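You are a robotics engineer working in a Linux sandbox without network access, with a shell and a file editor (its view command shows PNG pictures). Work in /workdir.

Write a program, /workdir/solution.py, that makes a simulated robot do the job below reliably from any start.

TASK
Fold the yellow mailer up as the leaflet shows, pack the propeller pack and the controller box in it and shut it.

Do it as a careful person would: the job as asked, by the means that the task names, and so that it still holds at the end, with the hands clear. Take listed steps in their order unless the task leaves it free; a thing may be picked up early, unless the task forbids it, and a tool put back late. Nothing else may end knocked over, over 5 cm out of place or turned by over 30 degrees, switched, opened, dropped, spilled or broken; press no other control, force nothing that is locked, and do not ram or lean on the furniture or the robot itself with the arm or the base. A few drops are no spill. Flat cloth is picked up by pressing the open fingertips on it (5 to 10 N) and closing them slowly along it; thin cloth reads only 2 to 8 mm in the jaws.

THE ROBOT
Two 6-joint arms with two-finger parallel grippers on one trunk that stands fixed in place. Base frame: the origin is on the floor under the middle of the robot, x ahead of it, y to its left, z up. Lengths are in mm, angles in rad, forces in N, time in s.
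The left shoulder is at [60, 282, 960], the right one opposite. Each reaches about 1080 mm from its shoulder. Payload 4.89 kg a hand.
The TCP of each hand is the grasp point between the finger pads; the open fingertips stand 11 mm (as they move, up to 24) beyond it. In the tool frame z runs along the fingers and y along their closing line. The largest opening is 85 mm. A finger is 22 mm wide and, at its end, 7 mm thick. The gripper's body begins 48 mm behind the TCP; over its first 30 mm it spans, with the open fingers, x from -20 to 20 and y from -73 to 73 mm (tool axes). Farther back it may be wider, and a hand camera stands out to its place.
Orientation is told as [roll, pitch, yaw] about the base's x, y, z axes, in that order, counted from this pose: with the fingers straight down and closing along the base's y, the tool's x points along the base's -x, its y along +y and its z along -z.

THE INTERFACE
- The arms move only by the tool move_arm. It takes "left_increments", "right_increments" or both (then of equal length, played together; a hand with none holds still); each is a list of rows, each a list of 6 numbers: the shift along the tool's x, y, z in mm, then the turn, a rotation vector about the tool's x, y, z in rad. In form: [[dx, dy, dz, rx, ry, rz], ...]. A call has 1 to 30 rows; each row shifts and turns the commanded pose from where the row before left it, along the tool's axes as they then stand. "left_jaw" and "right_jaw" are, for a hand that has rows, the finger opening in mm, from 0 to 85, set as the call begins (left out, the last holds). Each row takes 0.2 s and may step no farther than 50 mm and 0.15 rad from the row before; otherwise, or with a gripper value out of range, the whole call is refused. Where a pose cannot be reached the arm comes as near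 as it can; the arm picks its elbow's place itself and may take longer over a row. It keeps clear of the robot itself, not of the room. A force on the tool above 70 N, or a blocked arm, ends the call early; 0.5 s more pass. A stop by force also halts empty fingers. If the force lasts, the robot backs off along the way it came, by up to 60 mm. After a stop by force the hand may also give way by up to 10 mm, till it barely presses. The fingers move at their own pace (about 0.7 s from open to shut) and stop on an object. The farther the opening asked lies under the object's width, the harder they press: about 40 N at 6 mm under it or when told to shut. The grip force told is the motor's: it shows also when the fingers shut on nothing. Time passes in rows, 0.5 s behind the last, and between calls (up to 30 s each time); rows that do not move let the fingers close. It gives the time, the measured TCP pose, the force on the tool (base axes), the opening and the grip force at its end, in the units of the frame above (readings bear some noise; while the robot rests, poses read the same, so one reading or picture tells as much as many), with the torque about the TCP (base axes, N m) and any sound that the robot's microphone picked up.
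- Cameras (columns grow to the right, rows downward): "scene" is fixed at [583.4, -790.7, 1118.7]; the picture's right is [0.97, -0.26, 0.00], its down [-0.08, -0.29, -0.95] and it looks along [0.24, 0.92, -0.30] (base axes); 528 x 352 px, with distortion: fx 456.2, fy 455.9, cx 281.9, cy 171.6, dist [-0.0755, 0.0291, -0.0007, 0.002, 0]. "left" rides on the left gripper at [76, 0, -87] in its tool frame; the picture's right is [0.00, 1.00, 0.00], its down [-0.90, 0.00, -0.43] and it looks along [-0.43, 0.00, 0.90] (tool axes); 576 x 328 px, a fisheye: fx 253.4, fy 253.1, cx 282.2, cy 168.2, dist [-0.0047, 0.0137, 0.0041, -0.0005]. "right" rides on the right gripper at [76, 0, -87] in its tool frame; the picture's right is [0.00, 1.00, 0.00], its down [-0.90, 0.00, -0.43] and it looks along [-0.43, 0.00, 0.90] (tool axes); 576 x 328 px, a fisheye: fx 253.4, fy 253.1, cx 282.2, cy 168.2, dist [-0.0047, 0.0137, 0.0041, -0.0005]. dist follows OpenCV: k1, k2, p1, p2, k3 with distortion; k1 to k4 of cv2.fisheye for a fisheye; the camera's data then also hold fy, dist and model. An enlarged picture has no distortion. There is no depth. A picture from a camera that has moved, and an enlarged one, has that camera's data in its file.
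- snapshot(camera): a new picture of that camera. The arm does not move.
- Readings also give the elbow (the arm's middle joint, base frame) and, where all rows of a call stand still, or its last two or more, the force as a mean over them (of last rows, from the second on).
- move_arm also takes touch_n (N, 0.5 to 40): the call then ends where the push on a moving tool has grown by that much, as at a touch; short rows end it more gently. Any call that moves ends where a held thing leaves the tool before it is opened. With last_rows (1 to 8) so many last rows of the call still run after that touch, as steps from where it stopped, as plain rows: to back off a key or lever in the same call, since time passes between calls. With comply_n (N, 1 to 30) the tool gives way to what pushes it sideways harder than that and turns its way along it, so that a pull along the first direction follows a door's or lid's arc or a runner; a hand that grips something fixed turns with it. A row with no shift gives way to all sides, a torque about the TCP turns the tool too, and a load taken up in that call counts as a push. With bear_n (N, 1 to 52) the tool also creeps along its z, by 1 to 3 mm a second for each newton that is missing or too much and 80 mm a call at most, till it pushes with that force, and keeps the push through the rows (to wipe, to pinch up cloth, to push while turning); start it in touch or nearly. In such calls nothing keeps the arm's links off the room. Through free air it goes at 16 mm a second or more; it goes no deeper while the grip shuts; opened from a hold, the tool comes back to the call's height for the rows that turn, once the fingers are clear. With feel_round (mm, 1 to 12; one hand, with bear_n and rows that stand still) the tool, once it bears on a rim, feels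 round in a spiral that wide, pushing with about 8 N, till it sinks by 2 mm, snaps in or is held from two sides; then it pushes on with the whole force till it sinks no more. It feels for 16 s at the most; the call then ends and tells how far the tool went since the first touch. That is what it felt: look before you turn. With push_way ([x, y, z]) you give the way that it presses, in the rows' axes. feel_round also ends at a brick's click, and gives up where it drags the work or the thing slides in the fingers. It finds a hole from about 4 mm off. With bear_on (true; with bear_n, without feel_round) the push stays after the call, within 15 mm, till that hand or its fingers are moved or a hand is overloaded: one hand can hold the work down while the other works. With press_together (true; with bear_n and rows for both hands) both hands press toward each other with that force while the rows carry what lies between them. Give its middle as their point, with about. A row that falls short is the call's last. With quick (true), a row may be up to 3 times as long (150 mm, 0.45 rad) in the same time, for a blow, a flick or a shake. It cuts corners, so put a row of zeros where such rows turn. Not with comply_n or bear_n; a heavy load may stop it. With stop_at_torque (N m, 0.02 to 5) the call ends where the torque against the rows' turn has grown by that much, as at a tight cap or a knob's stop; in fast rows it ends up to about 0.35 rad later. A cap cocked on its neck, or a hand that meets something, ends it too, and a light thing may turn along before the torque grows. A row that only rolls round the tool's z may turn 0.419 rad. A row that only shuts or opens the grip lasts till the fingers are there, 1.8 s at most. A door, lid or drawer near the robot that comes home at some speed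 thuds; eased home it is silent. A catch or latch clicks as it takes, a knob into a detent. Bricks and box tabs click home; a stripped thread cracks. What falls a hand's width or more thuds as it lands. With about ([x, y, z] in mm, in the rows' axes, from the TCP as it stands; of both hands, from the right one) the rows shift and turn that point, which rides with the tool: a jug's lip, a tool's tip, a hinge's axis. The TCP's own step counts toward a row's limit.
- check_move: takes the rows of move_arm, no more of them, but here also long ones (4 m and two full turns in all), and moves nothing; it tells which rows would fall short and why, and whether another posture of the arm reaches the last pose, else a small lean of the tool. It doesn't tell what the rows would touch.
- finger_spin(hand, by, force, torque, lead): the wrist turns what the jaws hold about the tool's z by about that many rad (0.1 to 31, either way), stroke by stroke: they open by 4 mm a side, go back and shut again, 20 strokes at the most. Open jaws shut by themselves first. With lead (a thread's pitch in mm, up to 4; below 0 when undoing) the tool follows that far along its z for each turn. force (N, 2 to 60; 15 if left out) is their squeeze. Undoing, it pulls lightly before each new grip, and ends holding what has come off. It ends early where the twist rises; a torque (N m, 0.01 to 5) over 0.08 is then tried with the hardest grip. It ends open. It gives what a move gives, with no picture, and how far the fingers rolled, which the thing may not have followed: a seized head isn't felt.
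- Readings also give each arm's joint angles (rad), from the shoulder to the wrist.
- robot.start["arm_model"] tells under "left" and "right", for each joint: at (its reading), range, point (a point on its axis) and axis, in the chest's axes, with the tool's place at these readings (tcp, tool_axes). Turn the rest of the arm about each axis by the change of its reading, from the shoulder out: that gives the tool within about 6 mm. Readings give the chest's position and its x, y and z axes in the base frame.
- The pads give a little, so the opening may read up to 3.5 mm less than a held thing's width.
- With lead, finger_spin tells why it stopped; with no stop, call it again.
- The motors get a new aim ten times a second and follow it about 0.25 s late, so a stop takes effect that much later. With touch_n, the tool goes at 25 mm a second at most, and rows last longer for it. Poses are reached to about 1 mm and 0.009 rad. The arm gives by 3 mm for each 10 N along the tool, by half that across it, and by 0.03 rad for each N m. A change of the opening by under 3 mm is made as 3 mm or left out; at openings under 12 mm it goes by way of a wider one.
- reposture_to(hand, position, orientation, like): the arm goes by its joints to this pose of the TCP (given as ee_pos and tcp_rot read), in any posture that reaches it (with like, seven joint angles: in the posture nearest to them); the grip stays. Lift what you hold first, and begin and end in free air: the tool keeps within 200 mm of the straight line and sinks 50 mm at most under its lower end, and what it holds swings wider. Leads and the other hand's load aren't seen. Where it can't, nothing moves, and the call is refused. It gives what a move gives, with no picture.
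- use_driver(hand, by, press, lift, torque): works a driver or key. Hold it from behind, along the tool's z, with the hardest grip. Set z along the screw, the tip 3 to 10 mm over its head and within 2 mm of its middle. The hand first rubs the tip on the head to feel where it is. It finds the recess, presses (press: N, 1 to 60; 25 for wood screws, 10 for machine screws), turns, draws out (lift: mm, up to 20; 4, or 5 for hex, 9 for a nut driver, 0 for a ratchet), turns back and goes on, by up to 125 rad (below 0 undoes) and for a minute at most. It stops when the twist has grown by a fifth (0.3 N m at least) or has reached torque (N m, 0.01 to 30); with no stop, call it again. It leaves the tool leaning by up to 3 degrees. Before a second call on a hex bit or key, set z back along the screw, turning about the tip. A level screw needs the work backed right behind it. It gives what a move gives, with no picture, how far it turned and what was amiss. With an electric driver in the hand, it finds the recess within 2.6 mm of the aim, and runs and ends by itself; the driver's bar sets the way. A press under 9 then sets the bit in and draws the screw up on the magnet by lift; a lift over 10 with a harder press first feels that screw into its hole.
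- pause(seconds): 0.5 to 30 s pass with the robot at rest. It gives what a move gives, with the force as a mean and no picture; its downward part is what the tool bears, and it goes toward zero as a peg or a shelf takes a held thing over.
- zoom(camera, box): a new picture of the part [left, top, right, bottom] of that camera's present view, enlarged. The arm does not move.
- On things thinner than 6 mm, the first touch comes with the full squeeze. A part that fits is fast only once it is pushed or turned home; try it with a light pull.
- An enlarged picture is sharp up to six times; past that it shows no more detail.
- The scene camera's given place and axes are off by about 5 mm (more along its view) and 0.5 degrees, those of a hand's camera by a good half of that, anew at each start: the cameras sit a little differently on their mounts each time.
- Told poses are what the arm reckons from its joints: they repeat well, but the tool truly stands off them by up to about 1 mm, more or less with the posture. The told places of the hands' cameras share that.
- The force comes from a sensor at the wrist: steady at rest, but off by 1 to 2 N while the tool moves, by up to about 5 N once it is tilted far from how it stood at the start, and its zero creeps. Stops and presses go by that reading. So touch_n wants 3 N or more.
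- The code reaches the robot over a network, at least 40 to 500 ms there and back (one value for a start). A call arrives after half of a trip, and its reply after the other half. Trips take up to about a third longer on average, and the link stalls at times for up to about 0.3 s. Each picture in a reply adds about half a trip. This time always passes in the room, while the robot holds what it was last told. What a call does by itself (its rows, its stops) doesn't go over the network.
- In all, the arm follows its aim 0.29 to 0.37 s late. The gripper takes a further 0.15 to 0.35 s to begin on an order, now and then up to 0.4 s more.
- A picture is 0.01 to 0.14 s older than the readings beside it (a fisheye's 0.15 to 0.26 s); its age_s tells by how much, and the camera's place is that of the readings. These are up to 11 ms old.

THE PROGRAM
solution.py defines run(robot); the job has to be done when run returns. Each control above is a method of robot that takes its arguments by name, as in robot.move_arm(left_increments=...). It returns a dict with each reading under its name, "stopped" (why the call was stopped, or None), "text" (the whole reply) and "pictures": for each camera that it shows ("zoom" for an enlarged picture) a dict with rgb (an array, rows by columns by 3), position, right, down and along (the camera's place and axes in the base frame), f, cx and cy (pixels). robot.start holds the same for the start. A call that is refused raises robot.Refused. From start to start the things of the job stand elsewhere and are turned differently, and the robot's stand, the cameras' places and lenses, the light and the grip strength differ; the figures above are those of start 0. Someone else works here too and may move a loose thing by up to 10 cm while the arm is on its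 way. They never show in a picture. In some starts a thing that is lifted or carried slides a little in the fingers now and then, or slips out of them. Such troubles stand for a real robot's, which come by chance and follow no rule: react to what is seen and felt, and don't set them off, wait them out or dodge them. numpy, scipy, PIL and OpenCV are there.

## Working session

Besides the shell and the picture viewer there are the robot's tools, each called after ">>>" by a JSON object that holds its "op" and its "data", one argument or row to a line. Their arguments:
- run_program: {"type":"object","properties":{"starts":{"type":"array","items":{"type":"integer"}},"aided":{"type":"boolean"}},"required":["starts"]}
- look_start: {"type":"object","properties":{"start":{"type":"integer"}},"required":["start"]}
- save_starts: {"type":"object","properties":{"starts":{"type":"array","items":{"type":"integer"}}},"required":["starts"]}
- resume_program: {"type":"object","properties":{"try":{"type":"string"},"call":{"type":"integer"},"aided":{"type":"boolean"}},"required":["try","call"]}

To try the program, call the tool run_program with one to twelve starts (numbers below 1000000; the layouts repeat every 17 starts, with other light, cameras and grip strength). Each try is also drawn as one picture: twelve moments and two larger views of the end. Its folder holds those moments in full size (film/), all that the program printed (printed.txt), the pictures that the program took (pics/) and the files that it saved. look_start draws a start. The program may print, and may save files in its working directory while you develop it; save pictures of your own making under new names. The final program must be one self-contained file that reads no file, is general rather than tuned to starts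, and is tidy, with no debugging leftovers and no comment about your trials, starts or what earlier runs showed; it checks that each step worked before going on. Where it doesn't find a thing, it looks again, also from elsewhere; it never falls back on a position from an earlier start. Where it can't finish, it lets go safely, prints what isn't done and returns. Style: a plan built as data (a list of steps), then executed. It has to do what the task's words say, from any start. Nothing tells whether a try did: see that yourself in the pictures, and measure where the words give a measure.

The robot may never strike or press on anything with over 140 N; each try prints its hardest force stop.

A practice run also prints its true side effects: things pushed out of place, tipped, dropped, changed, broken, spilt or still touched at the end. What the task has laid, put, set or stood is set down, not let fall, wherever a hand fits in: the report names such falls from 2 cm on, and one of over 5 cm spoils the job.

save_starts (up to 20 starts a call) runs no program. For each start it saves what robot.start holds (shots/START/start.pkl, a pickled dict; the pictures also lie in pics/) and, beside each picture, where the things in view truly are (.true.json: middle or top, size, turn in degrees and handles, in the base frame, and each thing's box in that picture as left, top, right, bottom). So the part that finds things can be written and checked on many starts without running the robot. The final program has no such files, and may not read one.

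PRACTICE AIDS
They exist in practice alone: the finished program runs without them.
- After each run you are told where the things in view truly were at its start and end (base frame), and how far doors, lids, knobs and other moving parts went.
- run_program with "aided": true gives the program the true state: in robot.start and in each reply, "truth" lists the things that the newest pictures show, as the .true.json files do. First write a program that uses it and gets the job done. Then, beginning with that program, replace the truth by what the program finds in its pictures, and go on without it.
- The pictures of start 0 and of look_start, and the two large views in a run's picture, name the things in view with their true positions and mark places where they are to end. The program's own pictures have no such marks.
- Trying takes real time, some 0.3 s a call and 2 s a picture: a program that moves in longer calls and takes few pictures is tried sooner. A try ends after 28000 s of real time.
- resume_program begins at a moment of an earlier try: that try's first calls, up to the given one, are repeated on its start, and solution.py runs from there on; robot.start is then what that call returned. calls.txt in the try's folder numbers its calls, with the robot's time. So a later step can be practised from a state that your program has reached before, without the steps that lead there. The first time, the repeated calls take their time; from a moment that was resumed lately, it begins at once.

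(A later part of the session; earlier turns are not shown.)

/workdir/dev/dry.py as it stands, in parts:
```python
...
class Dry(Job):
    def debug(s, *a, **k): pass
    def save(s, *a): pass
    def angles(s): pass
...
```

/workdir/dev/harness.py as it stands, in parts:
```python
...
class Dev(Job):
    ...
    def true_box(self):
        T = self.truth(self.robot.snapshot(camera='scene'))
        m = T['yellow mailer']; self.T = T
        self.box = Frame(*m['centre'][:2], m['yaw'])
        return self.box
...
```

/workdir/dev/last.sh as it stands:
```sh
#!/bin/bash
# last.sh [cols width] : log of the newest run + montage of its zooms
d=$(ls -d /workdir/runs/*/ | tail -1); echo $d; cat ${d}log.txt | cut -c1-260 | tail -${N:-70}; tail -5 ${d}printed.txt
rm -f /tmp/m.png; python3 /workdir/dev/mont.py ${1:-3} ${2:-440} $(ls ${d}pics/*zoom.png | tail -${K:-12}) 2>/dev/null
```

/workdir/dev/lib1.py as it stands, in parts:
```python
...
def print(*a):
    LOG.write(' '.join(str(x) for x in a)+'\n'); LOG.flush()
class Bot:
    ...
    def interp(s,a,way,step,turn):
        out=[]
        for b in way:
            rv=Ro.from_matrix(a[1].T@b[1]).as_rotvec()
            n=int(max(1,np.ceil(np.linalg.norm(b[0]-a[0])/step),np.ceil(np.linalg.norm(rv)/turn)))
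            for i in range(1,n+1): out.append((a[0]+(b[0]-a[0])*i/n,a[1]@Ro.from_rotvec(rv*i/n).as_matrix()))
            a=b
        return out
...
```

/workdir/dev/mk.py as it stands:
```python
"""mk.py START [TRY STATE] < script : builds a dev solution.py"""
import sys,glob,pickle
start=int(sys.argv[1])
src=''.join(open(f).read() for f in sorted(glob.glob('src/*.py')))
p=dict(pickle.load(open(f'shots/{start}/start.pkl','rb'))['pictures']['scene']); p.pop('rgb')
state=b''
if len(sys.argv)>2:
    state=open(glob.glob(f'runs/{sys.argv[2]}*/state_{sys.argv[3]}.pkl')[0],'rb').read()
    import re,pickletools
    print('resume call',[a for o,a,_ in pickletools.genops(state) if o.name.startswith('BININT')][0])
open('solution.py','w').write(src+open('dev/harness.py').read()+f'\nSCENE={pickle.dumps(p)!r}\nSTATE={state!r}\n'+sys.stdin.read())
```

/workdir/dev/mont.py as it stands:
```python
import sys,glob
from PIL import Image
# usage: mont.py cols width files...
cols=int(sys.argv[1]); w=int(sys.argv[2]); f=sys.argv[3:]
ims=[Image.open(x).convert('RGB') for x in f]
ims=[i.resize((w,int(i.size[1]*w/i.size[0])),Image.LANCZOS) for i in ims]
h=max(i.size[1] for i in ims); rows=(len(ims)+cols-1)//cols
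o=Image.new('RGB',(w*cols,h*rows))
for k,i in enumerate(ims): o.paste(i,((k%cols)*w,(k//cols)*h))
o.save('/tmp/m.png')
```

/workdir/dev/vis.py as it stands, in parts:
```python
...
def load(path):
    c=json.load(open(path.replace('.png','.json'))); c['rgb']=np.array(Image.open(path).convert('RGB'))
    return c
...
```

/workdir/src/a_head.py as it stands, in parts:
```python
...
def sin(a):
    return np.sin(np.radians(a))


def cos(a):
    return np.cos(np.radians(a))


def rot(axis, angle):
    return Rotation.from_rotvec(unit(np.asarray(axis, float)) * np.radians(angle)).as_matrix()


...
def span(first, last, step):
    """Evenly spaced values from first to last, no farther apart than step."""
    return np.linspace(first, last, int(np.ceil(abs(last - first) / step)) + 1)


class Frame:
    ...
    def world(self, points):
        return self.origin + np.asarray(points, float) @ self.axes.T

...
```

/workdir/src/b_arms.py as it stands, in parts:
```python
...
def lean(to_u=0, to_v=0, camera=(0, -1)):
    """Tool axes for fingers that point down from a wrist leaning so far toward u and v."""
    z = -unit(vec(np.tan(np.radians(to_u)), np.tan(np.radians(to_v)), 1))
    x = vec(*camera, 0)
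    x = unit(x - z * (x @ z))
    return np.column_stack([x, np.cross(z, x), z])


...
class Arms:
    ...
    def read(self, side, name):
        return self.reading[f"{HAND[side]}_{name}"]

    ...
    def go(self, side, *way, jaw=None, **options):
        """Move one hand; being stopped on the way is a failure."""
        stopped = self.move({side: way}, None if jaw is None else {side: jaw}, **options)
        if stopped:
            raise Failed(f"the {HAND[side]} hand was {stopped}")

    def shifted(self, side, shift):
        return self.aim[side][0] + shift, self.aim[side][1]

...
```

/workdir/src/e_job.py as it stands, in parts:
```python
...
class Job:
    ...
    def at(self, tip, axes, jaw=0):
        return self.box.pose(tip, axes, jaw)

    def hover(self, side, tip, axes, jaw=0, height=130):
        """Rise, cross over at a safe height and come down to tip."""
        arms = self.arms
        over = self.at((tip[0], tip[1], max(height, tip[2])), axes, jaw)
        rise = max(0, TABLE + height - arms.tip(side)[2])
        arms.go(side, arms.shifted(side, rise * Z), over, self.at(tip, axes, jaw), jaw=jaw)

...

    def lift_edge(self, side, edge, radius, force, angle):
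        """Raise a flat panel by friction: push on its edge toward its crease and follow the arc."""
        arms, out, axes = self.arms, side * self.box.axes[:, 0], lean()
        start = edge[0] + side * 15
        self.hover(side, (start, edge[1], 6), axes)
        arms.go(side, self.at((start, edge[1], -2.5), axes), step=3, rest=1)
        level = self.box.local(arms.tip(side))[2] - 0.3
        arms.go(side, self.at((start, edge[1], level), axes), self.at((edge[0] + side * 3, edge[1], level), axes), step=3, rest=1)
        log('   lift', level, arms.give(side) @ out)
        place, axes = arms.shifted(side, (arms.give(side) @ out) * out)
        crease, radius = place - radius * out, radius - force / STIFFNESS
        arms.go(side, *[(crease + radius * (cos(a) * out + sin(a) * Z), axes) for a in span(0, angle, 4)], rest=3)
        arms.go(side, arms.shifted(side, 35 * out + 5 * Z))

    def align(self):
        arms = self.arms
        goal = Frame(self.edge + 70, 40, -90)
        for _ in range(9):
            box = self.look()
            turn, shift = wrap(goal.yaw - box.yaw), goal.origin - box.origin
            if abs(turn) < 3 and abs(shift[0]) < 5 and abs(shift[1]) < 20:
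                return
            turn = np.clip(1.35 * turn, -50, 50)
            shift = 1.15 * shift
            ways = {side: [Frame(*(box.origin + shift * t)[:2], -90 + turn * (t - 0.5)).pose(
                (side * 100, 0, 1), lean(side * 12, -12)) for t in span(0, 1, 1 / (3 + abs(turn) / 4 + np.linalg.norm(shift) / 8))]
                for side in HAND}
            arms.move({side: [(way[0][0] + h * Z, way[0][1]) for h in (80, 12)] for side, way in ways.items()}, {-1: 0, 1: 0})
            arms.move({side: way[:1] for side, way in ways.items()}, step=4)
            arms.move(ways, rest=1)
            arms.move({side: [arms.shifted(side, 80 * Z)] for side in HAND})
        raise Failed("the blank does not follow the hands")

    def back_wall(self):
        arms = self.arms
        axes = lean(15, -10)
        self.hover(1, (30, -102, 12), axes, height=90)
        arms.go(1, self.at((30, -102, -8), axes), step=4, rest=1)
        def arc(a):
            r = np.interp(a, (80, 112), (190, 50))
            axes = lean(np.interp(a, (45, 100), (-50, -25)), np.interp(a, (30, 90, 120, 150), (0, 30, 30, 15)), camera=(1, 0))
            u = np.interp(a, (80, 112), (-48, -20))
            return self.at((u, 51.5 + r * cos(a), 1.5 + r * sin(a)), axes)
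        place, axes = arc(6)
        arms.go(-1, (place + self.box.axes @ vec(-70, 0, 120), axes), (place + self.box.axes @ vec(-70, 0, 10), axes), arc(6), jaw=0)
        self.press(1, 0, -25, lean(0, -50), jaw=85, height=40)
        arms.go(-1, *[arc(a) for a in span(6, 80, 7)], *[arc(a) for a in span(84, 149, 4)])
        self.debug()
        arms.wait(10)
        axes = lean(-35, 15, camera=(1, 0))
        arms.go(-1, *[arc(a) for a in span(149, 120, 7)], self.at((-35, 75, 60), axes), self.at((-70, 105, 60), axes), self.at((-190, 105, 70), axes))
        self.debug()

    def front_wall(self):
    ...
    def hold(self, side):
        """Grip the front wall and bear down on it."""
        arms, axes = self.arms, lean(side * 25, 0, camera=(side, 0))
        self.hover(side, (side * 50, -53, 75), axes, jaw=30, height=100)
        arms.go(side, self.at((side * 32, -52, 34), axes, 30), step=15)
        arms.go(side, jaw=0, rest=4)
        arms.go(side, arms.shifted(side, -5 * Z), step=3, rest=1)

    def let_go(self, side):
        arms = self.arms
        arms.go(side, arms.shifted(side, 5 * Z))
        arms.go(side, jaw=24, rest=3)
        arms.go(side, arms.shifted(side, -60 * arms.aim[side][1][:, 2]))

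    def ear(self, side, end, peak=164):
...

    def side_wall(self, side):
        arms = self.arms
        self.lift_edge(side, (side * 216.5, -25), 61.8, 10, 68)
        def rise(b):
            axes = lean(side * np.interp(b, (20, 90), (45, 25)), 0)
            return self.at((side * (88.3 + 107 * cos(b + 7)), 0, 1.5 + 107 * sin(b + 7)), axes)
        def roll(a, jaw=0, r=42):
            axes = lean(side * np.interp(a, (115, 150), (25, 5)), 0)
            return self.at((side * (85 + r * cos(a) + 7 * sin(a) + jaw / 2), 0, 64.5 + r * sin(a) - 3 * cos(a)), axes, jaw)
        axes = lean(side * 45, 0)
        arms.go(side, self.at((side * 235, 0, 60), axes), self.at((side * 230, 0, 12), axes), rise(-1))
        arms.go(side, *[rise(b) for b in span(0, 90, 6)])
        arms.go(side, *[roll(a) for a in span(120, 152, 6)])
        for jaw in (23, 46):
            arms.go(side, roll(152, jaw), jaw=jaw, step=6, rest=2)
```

>>> {"op": "resume_program", "data": {
  "try": "021_start0",
  "call": 83,
  "aided": true
}}

```text
start 0: the program ran to its end; ended at 267 s after 21 calls; force stops 0; side effects: mailer front is still touched; mailer right inner is still touched; picture: runs/022_start0/film.png
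truly, at the start (base frame, mm): yellow mailer middle [730.0, -10.0, 752.0], turned -122.0 degrees; propeller pack middle [948.0, 307.0, 758.0], turned 28.0 degrees; yellow mailer inside top [733.0, -12.0, 753.0], turned -122.0 degrees; controller box middle [778.0, -283.0, 759.0], turned 90.0 degrees; yellow mailer right inner wall middle [629.0, -170.0, 752.0], turned to -0.0 degrees (shut 90.0, open 0.0); yellow mailer right wall top middle [647.0, -141.0, 752.0], turned to -0.0 degrees (shut 90.0, open 0.0); yellow mailer right front ear middle [603.0, -57.0, 752.0], turned to -0.0 degrees (shut 90.0, open 0.0); yellow mailer right outer wall middle [666.0, -111.0, 752.0], turned to 0.0 degrees (shut 90.0, open 0.0); yellow mailer left front ear middle [718.0, 125.0, 752.0], turned to -0.0 degrees (shut 90.0, open 0.0); yellow mailer right back ear middle [741.0, -144.0, 752.0], turned to -0.0 degrees (shut 90.0, open 0.0); yellow mailer front wall middle [660.0, 34.0, 752.0], turned to -0.0 degrees (shut 90.0, open 0.0); yellow mailer left wall top middle [812.0, 121.0, 752.0], turned to -0.0 degrees (shut 90.0, open 0.0); yellow mailer left inner wall middle [830.0, 150.0, 752.0], turned to -0.0 degrees (shut 90.0, open 0.0); yellow mailer left outer wall middle [794.0, 92.0, 752.0], turned to 0.0 degrees (shut 90.0, open 0.0); yellow mailer right lid wing middle [815.0, -182.0, 752.0], turned to -0.0 degrees (shut 90.0, open 0.0)
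truly, at the end (base frame, mm): yellow mailer middle [671.0, 38.0, 752.0], turned -93.0 degrees; propeller pack middle [948.0, 307.0, 758.0], turned 28.0 degrees; yellow mailer inside top [675.0, 37.0, 753.0], turned -93.0 degrees; controller box middle [778.0, -283.0, 759.0], turned 90.0 degrees; yellow mailer right wall top middle [666.0, -47.0, 816.0], turned to 63.7 degrees (shut 90.0, open 0.0); yellow mailer right inner wall middle [666.0, -44.0, 787.0], turned to 116.1 degrees (shut 90.0, open 0.0); yellow mailer right outer wall middle [666.0, -50.0, 783.0], turned to 90.2 degrees (shut 90.0, open 0.0); yellow mailer right front ear middle [637.0, -46.0, 782.0], turned to 89.7 degrees (shut 90.0, open 0.0); yellow mailer right back ear middle [700.0, -49.0, 785.0], turned to 89.8 degrees (shut 90.0, open 0.0); yellow mailer front wall middle [619.0, 41.0, 783.0], turned to 89.6 degrees (shut 90.0, open 0.0); yellow mailer left front ear middle [647.0, 125.0, 782.0], turned to 89.0 degrees (shut 90.0, open 0.0); yellow mailer right lid wing middle [739.0, -66.0, 862.0], turned to -0.0 degrees (shut 90.0, open 0.0); yellow mailer left back ear middle [710.0, 121.0, 785.0], turned to 89.7 degrees (shut 90.0, open 0.0); yellow mailer back wall middle [727.0, 35.0, 783.0], turned to 80.8 degrees (shut 90.0, open 0.0); yellow mailer left outer wall middle [678.0, 157.0, 752.0], turned to 0.1 degrees (shut 90.0, open 0.0); yellow mailer lid middle [745.0, 34.0, 862.0], turned to -5.1 degrees (shut 90.0, open 0.0)
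truly, parts that move: yellow mailer right inner wall turns from 90 (shut) to 0 (open) degrees: -0 at the start, -0 to 117 on the way, 116.1 at the end; yellow mailer right wall top turns from 90 (shut) to 0 (open) degrees: -0 at the start, -0 to 67.3 on the way, 63.7 at the end; yellow mailer right front ear turns from 90 (shut) to 0 (open) degrees: -0 at the start, -0 to 102.6 on the way, 89.7 at the end; yellow mailer right outer wall turns from 90 (shut) to 0 (open) degrees: 0 at the start, 0 to 90.8 on the way, 90.2 at the end; yellow mailer left front ear turns from 90 (shut) to 0 (open) degrees: -0 at the start, -0 to 89 on the way, 89 at the end; yellow mailer right back ear turns from 90 (shut) to 0 (open) degrees: -0 at the start, -0 to 93.5 on the way, 89.8 at the end; yellow mailer front wall turns from 90 (shut) to 0 (open) degrees: -0 at the start, -0 to 89.9 on the way, 89.6 at the end; yellow mailer left wall top turns from 90 (shut) to 0 (open) degrees: -0 at the start, -0 to -0 on the way, 0 at the end
```

```bash
cd /workdir; N=32 K=3 dev/last.sh 3 440 | sed -e 's/ FW=[0-9]*//; s/ L[FB]E=[0-9]*//g; s/ LID=-[0-9]//'
```

```text
/workdir/runs/022_start0/
  #84 225.2 R FL [-0.9, 4.6, 10.2] w3.2 FR [-0.5, -4.9, 7.8] w50.3
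    TRUTH RWT=62 RIW=72 ROW=91 RFE=103 RBE=94 BW=79 ([671.0, 41.0, 751.0], -93.0, 0)
  #86 227.6 R FL [-1.0, 0.9, 10.9] w2.7 FR [0.8, 3.1, 4.4] w49.1
    TRUTH RWT=67 RIW=86 ROW=88 RFE=91 RBE=89 BW=79 ([671.0, 40.0, 751.0], -93.0, 0)
  #88 235.9 R FL [-0.7, 2.9, 11.0] w3.2 FR [0.8, -8.4, 3.1] w34.0
    TRUTH RWT=63 RIW=117 ROW=90 RFE=90 RBE=90 BW=80 ([672.0, 40.0, 751.0], -93.0, 0)
    tips [array([-32.7, -51.2,  33.6]), array([87.9,  1.7, 37.3])]
grip 18.0
  #90 239.2 R FL [-0.5, 2.1, 11.1] w3.2 FR [-0.2, -0.4, 3.7] w47.6
    TRUTH RWT=60 RIW=100 ROW=90 RFE=90 RBE=90 BW=80 ([672.0, 40.0, 751.0], -93.0, 0)
  #92 247.0 R FL [-0.1, 2.9, 10.8] w3.2 FR [0.0, -7.7, 5.0] w34.3
    TRUTH RWT=63 RIW=117 ROW=90 RFE=90 RBE=90 BW=80 ([672.0, 40.0, 751.0], -93.0, 0)
  #94 250.3 R FL [-0.1, 2.3, 10.6] w3.2 FR [-2.7, -0.1, 4.6] w47.6
    TRUTH RWT=59 RIW=100 ROW=90 RFE=90 RBE=90 BW=80 ([672.0, 40.0, 751.0], -93.0, 0)
  #96 258.2 R FL [0.0, 2.5, 10.4] w3.2 FR [-2.6, -6.7, 6.7] w34.3
    TRUTH RWT=64 RIW=115 ROW=90 RFE=90 RBE=90 BW=80 ([672.0, 40.0, 751.0], -93.0, 0)
  #98 260.8 R FL [0.7, 2.7, 9.9] w3.2 FR [-5.8, -8.2, 16.9] w34.3
    TRUTH RWT=64 RIW=115 ROW=90 RFE=90 RBE=90 BW=81 ([672.0, 40.0, 751.0], -93.0, 0)
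  #100 263.4 R FL [0.2, 2.3, 10.2] w3.2 FR [-2.5, -4.6, 11.5] w34.9
    TRUTH RWT=67 RIW=113 ROW=90 RFE=90 RBE=90 BW=81 ([672.0, 40.0, 751.0], -93.0, 0)
    TRUTH RWT=67 RIW=113 ROW=90 RFE=90 RBE=90 BW=81 ([672.0, 40.0, 751.0], -93.0, 0)
    tips [array([-32.7, -51.3,  33.7]), array([85.5,  1.7, 29.9])]
  #103 266.4 R FL [0.1, -4.2, 1.7] w2.7 FR [-0.4, 3.6, -0.5] w35.2 stopped in row 1 (right hand): the held thing left the tool; the commanded pose is now the measured one
FAILED the right hand was stopped in row 1 (right hand): the held thing left the tool; the commanded pose is now the measured one
    TRUTH RWT=64 RIW=116 ROW=90 RFE=90 RBE=90 BW=81 ([671.0, 38.0, 752.0], -93.0, 0)
    tips [array([-30.8, -51.6,  33.7]), array([83.5,  0. , 33.8])]
```

```bash
cd /workdir; python3 dev/mont.py 2 660 $(ls runs/021*/pics/*zoom.png | tail -3 | head -1) $(ls runs/022*/pics/*zoom.png | tail -3 | head -1); python3 - <<'E'
import json,glob,pickle,numpy as np
for i in range(17):
    p=pickle.load(open(f'/workdir/shots/{i}/start.pkl','rb'))['pictures']['scene']
    print(i,np.round(p['position']).astype(int).tolist(),round(p['f']),end=' | ')
E
```

```text
0 [583, -791, 1119] 456 | 1 [217, -538, 1095] 469 | 2 [584, -833, 1191] 469 | 3 [651, -1101, 1251] 461 | 4 [162, -690, 1077] 469 | 5 [309, -761, 1053] 469 | 6 [47, -676, 1430] 469 | 7 [-112, -647, 1256] 469 | 8 [237, -884, 1385] 469 | 9 [150, -1033, 1334] 469 | 10 [132, -811, 1252] 469 | 11 [285, -563, 1278] 469 | 12 [-199, -1610, 1305] 469 | 13 [122, -945, 1243] 469 | 14 [558, -1204, 1283] 469 | 15 [527, -842, 1112] 469 | 16 [269, -640, 1101] 469 | 
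```

View /tmp/m.png

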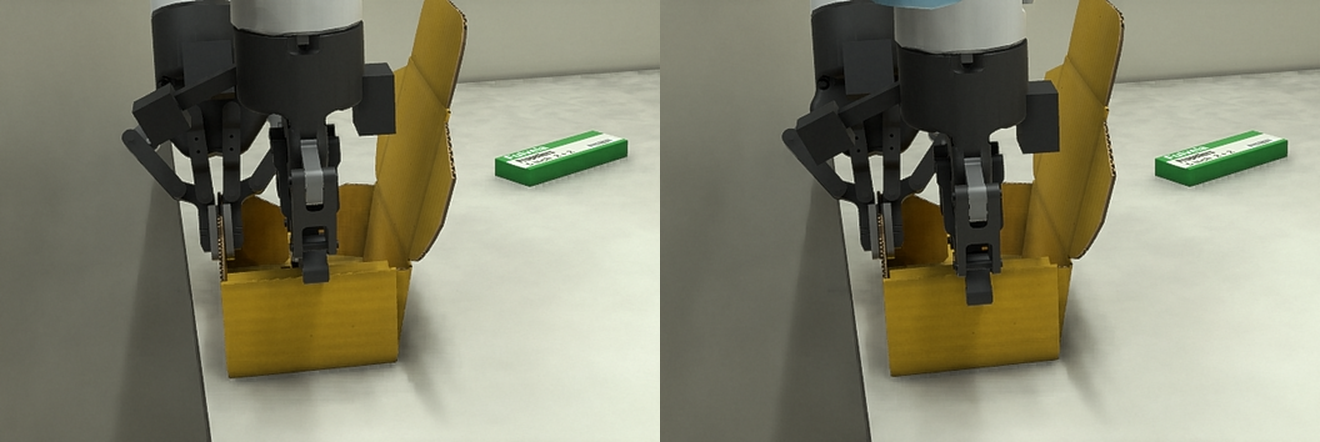

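```bash
cd /workdir
python3 - <<'E'
s=open('src/e_job.py').read()
s=s.replace("span(84, 149, 4)","span(84, 153, 4)").replace("span(149, 120, 7)","span(153, 120, 7)")
s=s.replace('''        for jaw in (23, 46):
            arms.go(side, roll(152, jaw), jaw=jaw, step=6, rest=2)
''','''        for jaw in (22, 44, 66):
            arms.go(side, roll(152, jaw), jaw=jaw, step=6, rest=2)
''')
s=s.replace('''    def side_wall(self, side):''','''    def square_back(self, side):
        axes = lean(side * 58, 0, camera=(side, 0))
        self.arms.go(side, *[self.at((side * u, v, z), axes) for u, v, z in ((160, 85, 70), (110, 85, 36), (72, 85, 36))])
        self.arms.go(side, self.at((side * 72, 63, 36), axes), step=5, rest=3)
        self.angles()
        self.arms.go(side, *[self.at((side * u, v, z), axes) for u, v, z in ((72, 80, 36), (160, 80, 70))])
        self.angles()

    def side_wall(self, side):''')
open('src/e_job.py','w').write(s)
E
cat > /tmp/s.py <<'E'
def script(j):
    arms=j.arms; side=1
    j.back_wall(); j.true_box(); j.front_wall()
    j.true_box()
    j.hover(-1, (-230, -40, 140), lean(-20, -20), height=140)
    j.hold(1); j.true_box()
    j.ear(-1, 1); j.ear(-1, -1)
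    j.let_go(1); j.hover(1, (200, -40, 120), lean(30, 0, camera=(1, 0)), height=100)
    j.true_box(); j.hold(-1); j.true_box()
    j.ear(1, 1); j.ear(1, -1); j.angles(); j.save('ears2')
    j.square_back(1)
    j.side_wall(1); j.save('rolled')
    arms.go(side, j.at((side * 80, 0, 70), lean(side*3,0), 66), j.at((side * 80, 0, 42), lean(), 66), step=6)
    j.debug()
    arms.go(side, j.at((side * 85, 0, 43), lean(), 10), jaw=0, step=3, rest=6)
    j.debug()
    for k in range(3):
        arms.go(side, arms.shifted(side,-4*Z), step=2, rest=2); j.angles()
    arms.go(side, arms.shifted(side,8*Z))
    arms.go(side, jaw=50, rest=4); j.angles()
    arms.go(side, arms.shifted(side, 80 * Z))
    j.debug()
E
python3 dev/dry.py < /tmp/s.py; python3 dev/mk.py 0 015 aligned < /tmp/s.py
```

```text
edge 600 y 40
 rows 603
edge 650 y 40
left ['back_wall:234'] err 0 elbow 0.40 sinw2 0.64 w3 1.56
left ['back_wall:236'] err 0 elbow 0.41 sinw2 0.64 w3 1.74
 rows 603
resume call 11
```

>>> {"op": "resume_program", "data": {
  "try": "015_start0",
  "call": 11,
  "aided": true
}}

```text
start 0: the program ran to its end; ended at 254 s after 88 calls; force stops 0; side effects: mailer front is still touched; picture: runs/023_start0/film.png
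truly, at the start (base frame, mm): yellow mailer middle [730.0, -10.0, 752.0], turned -122.0 degrees; propeller pack middle [948.0, 307.0, 758.0], turned 28.0 degrees; yellow mailer inside top [733.0, -12.0, 753.0], turned -122.0 degrees; controller box middle [778.0, -283.0, 759.0], turned 90.0 degrees; yellow mailer right inner wall middle [629.0, -170.0, 752.0], turned to -0.0 degrees (shut 90.0, open 0.0); yellow mailer right wall top middle [647.0, -141.0, 752.0], turned to -0.0 degrees (shut 90.0, open 0.0); yellow mailer right front ear middle [603.0, -57.0, 752.0], turned to -0.0 degrees (shut 90.0, open 0.0); yellow mailer right outer wall middle [666.0, -111.0, 752.0], turned to 0.0 degrees (shut 90.0, open 0.0); yellow mailer left front ear middle [718.0, 125.0, 752.0], turned to -0.0 degrees (shut 90.0, open 0.0); yellow mailer right back ear middle [741.0, -144.0, 752.0], turned to -0.0 degrees (shut 90.0, open 0.0); yellow mailer front wall middle [660.0, 34.0, 752.0], turned to -0.0 degrees (shut 90.0, open 0.0); yellow mailer left wall top middle [812.0, 121.0, 752.0], turned to -0.0 degrees (shut 90.0, open 0.0); yellow mailer left inner wall middle [830.0, 150.0, 752.0], turned to -0.0 degrees (shut 90.0, open 0.0); yellow mailer left outer wall middle [794.0, 92.0, 752.0], turned to 0.0 degrees (shut 90.0, open 0.0); yellow mailer right lid wing middle [815.0, -182.0, 752.0], turned to -0.0 degrees (shut 90.0, open 0.0)
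truly, at the end (base frame, mm): yellow mailer middle [670.0, 38.0, 752.0], turned -92.0 degrees; propeller pack middle [948.0, 307.0, 758.0], turned 28.0 degrees; yellow mailer inside top [674.0, 37.0, 753.0], turned -92.0 degrees; controller box middle [778.0, -283.0, 759.0], turned 90.0 degrees; yellow mailer front wall middle [618.0, 39.0, 783.0], turned to 89.7 degrees (shut 90.0, open 0.0); yellow mailer left front ear middle [644.0, 123.0, 782.0], turned to 91.5 degrees (shut 90.0, open 0.0); yellow mailer right lid wing middle [733.0, -65.0, 863.0], turned to -0.0 degrees (shut 90.0, open 0.0); yellow mailer right inner wall middle [666.0, -62.0, 819.0], turned to 75.8 degrees (shut 90.0, open 0.0); yellow mailer left back ear middle [704.0, 122.0, 783.0], turned to 87.8 degrees (shut 90.0, open 0.0); yellow mailer right wall top middle [665.0, -90.0, 805.0], turned to 31.6 degrees (shut 90.0, open 0.0); yellow mailer left outer wall middle [674.0, 158.0, 752.0], turned to 0.1 degrees (shut 90.0, open 0.0); yellow mailer lid middle [737.0, 35.0, 863.0], turned to -9.5 degrees (shut 90.0, open 0.0); yellow mailer right back ear middle [698.0, -50.0, 783.0], turned to 86.9 degrees (shut 90.0, open 0.0); yellow mailer back wall middle [723.0, 36.0, 783.0], turned to 86.4 degrees (shut 90.0, open 0.0); yellow mailer right front ear middle [638.0, -47.0, 782.0], turned to 88.7 degrees (shut 90.0, open 0.0); yellow mailer right outer wall middle [666.0, -70.0, 776.0], turned to 51.6 degrees (shut 90.0, open 0.0)
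truly, parts that move: yellow mailer right inner wall turns from 90 (shut) to 0 (open) degrees: -0 at the start, -0 to 135.3 on the way, 75.8 at the end; yellow mailer right wall top turns from 90 (shut) to 0 (open) degrees: -0 at the start, -0 to 58.7 on the way, 31.6 at the end; yellow mailer right front ear turns from 90 (shut) to 0 (open) degrees: -0 at the start, -27.8 to 160.1 on the way, 88.7 at the end; yellow mailer right outer wall turns from 90 (shut) to 0 (open) degrees: 0 at the start, 0 to 90.5 on the way, 51.6 at the end; yellow mailer left front ear turns from 90 (shut) to 0 (open) degrees: -0 at the start, -27.8 to 160.2 on the way, 91.5 at the end; yellow mailer right back ear turns from 90 (shut) to 0 (open) degrees: -0 at the start, -39.9 to 152.4 on the way, 86.9 at the end; yellow mailer front wall turns from 90 (shut) to 0 (open) degrees: -0 at the start, -2.8 to 146.4 on the way, 89.7 at the end; yellow mailer left wall top turns from 90 (shut) to 0 (open) degrees: -0 at the start, -0 to -0 on the way, 0 at the end
```

```bash
cd /workdir; N=200 K=3 dev/last.sh 3 440 > /tmp/o; grep TRUTH /tmp/o | head -12 | cut -c1-150; tail -34 /tmp/o | sed -e 's/ L[FB]E=[0-9]*//g; s/ LID=-[0-9]//' | grep -v 'w0.0$'
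```

```text
    TRUTH BW=147 FW=1 LID=-20 LBE=-28 RBE=-28 TF=1 ([668.0, 39.0, 751.0], -92.0, 0)
    TRUTH FW=1 BW=88 LBE=-20 LID=-9 RBE=-20 ([667.0, 39.0, 751.0], -91.0, 0)
    TRUTH FW=1 BW=88 LBE=-20 LID=-9 RBE=-20 ([667.0, 39.0, 751.0], -91.0, 0)
    TRUTH BW=87 FW=146 LFE=-24 RBE=-20 RFE=-24 LID=-9 LBE=-20 ([669.0, 40.0, 751.0], -92.0, 0)
    TRUTH BW=87 FW=87 RBE=-20 LID=-9 RFE=-13 LFE=-13 LBE=-20 ([669.0, 40.0, 751.0], -92.0, 0)
    TRUTH BW=87 FW=87 RBE=-20 LID=-9 RFE=-13 LFE=-13 LBE=-20 ([669.0, 40.0, 751.0], -92.0, 0)
    TRUTH FW=90 RFE=-13 BW=85 RBE=-20 LID=-9 LFE=-13 ([669.0, 37.0, 752.0], -92.0, 0)
    TRUTH LFE=92 LBE=88 RFE=-13 RBE=-20 ([669.0, 37.0, 751.0], -92.0, 0)
    TRUTH FW=90 LFE=92 LBE=88 BW=80 LID=-10 RFE=-13 ([670.0, 37.0, 752.0], -92.0, 0)
    TRUTH FW=90 LFE=92 LBE=88 BW=82 RFE=93 RBE=87 ([670.0, 38.0, 752.0], -92.0, 0)
    TRUTH RBE=87 FW=90 LFE=92 LBE=88 RFE=93 BW=93 LID=-10 ([670.0, 38.0, 752.0], -92.0, 0)
    TRUTH FW=90 LFE=92 LBE=88 BW=88 RBE=87 RFE=93 ([670.0, 38.0, 752.0], -92.0, 0)
    TRUTH RBE=87 FW=90 RFE=93 BW=930 ([670.0, 38.0, 752.0], -92.0, 0)
    TRUTH FW=90 BW=88 RBE=87 RFE=93 ([670.0, 38.0, 752.0], -92.0, 0)
   lift -0.3440253943386324 2.210259014956462
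  #82 229.5 R FL [-0.4, -3.0, 8.0] w2.7 FR [-0.3, 0.5, 1.5] w21.9
  #83 231.4 R FL [-0.4, -2.1, 7.3] w2.7 FR [0.5, 0.3, 1.2] w44.0
  #84 233.3 R FL [-1.1, -0.9, 8.0] w2.7 FR [0.3, 0.9, 1.4] w66.0
SAVED rolled at call 84
  #85 235.9 R FL [-0.7, -3.4, 7.6] w2.7 FR [0.1, 0.0, 1.9] w66.0
    TRUTH RIW=117 RWT=10 ROW=85 RBE=89 RFE=93 FW=90 BW=860 ([670.0, 38.0, 752.0], -92.0, 0)
    tips [array([-32.2, -51.6,  32.3]), array([79.6,  0.1, 42.9])]
  #87 239.6 R FL [-1.0, -8.4, 8.7] w3.2 FR [2.1, 3.7, -0.2] w14.8
    TRUTH RWT=28 RIW=134 ROW=90 RBE=90 FW=90 RFE=90 BW=860 ([669.0, 35.0, 752.0], -93.0, 0)
    tips [array([-29.8, -52. ,  32.3]), array([84.1,  0.3, 44.1])]
  #89 241.9 R FL [0.0, -6.4, 7.8] w2.7 FR [-1.1, 0.6, 8.1] w11.6
    TRUTH RWT=43 RIW=128 ROW=90 RBE=90 FW=90 RFE=90 BW=860 ([669.0, 36.0, 751.0], -93.0, 0)
  #91 244.3 R FL [0.7, -5.5, 7.5] w2.7 FR [-3.9, -3.1, 13.8] w9.2
    TRUTH RWT=56 RIW=123 ROW=90 RBE=90 RFE=90 FW=90 BW=870 ([669.0, 36.0, 751.0], -92.0, 0)
  #93 246.8 R FL [0.8, -5.5, 7.1] w2.7 FR [-2.4, -3.5, 21.2] w9.2
    TRUTH RWT=58 RIW=121 ROW=90 RBE=90 RFE=90 FW=90 BW=870 ([669.0, 36.0, 751.0], -92.0, 0)
  #95 248.6 R FL [-0.5, -5.0, 8.0] w2.7 FR [0.4, -1.9, 5.3] w9.2
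  #96 251.7 R FL [-0.9, -4.5, 8.2] w2.7 FR [0.2, 0.8, 0.0] w50.0
    TRUTH RWT=39 RIW=96 ROW=85 RBE=89 RFE=89 FW=90 BW=870 ([669.0, 36.0, 751.0], -92.0, 0)
  #98 253.7 R FL [-0.6, -3.2, 8.2] w2.7 FR [-0.3, -0.5, -0.2] w50.0
    TRUTH FW=90 RIW=76 RWT=320 RBE=87 BW=86 RFE=89 ROW=52 ([670.0, 37.0, 752.0], -92.0, 0)
    tips [array([-31.4, -51.8,  32.4]), array([ 85.1,   0.2, 122.4])]
```

```bash
cd /workdir
python3 - <<'E'
s=open('src/e_job.py').read()
a=s.index('    def lift_edge('); b=s.index('    def align(')
s=s[:a]+s[b:]
s=s[:s.index('    def side_wall(self, side):')]+'''    def side_wall(self, side):
        arms = self.arms
        place, axes = arms.aim[-side]
        foot = self.box.world((-side * 90, 0, 0))
        def tilt(a):
            turn = rot(-side * self.box.axes[:, 1], a)
            return foot + turn @ (place + 4 * Z - foot), turn @ axes
        def rise(b):
            r = np.interp(b, (30, 70), (114, 99))
            return self.at((side * (88.3 + r * cos(b) + 9 * sin(b)), 0, 1.5 + r * sin(b) - 9 * cos(b)), lean(side * np.interp(b, (30, 90), (45, 25)), 0))
        def roll(a, jaw=0, r=36):
            axes = lean(side * np.interp(a, (105, 150), (25, 5)), 0)
            return self.at((side * (88.3 + r * cos(a) + 8 * sin(a) + jaw / 2), 0, 64.5 + r * sin(a) - 3 * cos(a)), axes, jaw)
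        arms.go(side, self.at((side * 260, 0, 90), lean(side * 45, 0)), self.at((side * 245, 0, 16), lean(side * 45, 0)), jaw=0)
        arms.go(-side, *[tilt(a) for a in span(0, 13, 2)])
        arms.go(side, rise(11))
        self.debug()
        arms.go(-side, *[tilt(a) for a in span(13, 0, 2)], (place, axes))
        self.angles()
        arms.go(side, *[rise(b) for b in span(11, 90, 6)])
        self.angles()
        arms.go(side, *[roll(a) for a in span(96, 152, 6)])
        self.angles()
        for jaw in (21, 42, 62):
            arms.go(side, roll(152, jaw, 36 + jaw / 10), jaw=jaw, step=6, rest=2)
'''
open('src/e_job.py','w').write(s)
E
cat > /tmp/s.py <<'E'
def script(j):
    arms=j.arms; side=1
    j.square_back(1); j.save('squared')
    j.side_wall(1); j.angles(); j.save('rolled')
    arms.go(side, j.at((side * 80, 0, 60), lean(side*3,0), 62), step=6); j.angles()
    arms.go(side, j.at((side * 80, 0, 42), lean(), 62), step=6)
    j.debug()
    arms.go(side, j.at((side * 85, 0, 43), lean(), 10), jaw=0, step=3, rest=6)
    j.debug()
    for k in range(2):
        arms.go(side, arms.shifted(side,-4*Z), step=2, rest=2); j.angles()
    arms.go(side, arms.shifted(side,6*Z))
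    arms.go(side, jaw=50, rest=4); j.angles()
    arms.go(side, arms.shifted(side, 80 * Z))
    j.debug()
E
python3 dev/mk.py 0 023 ears2 < /tmp/s.py
```

```text
resume call 68
```

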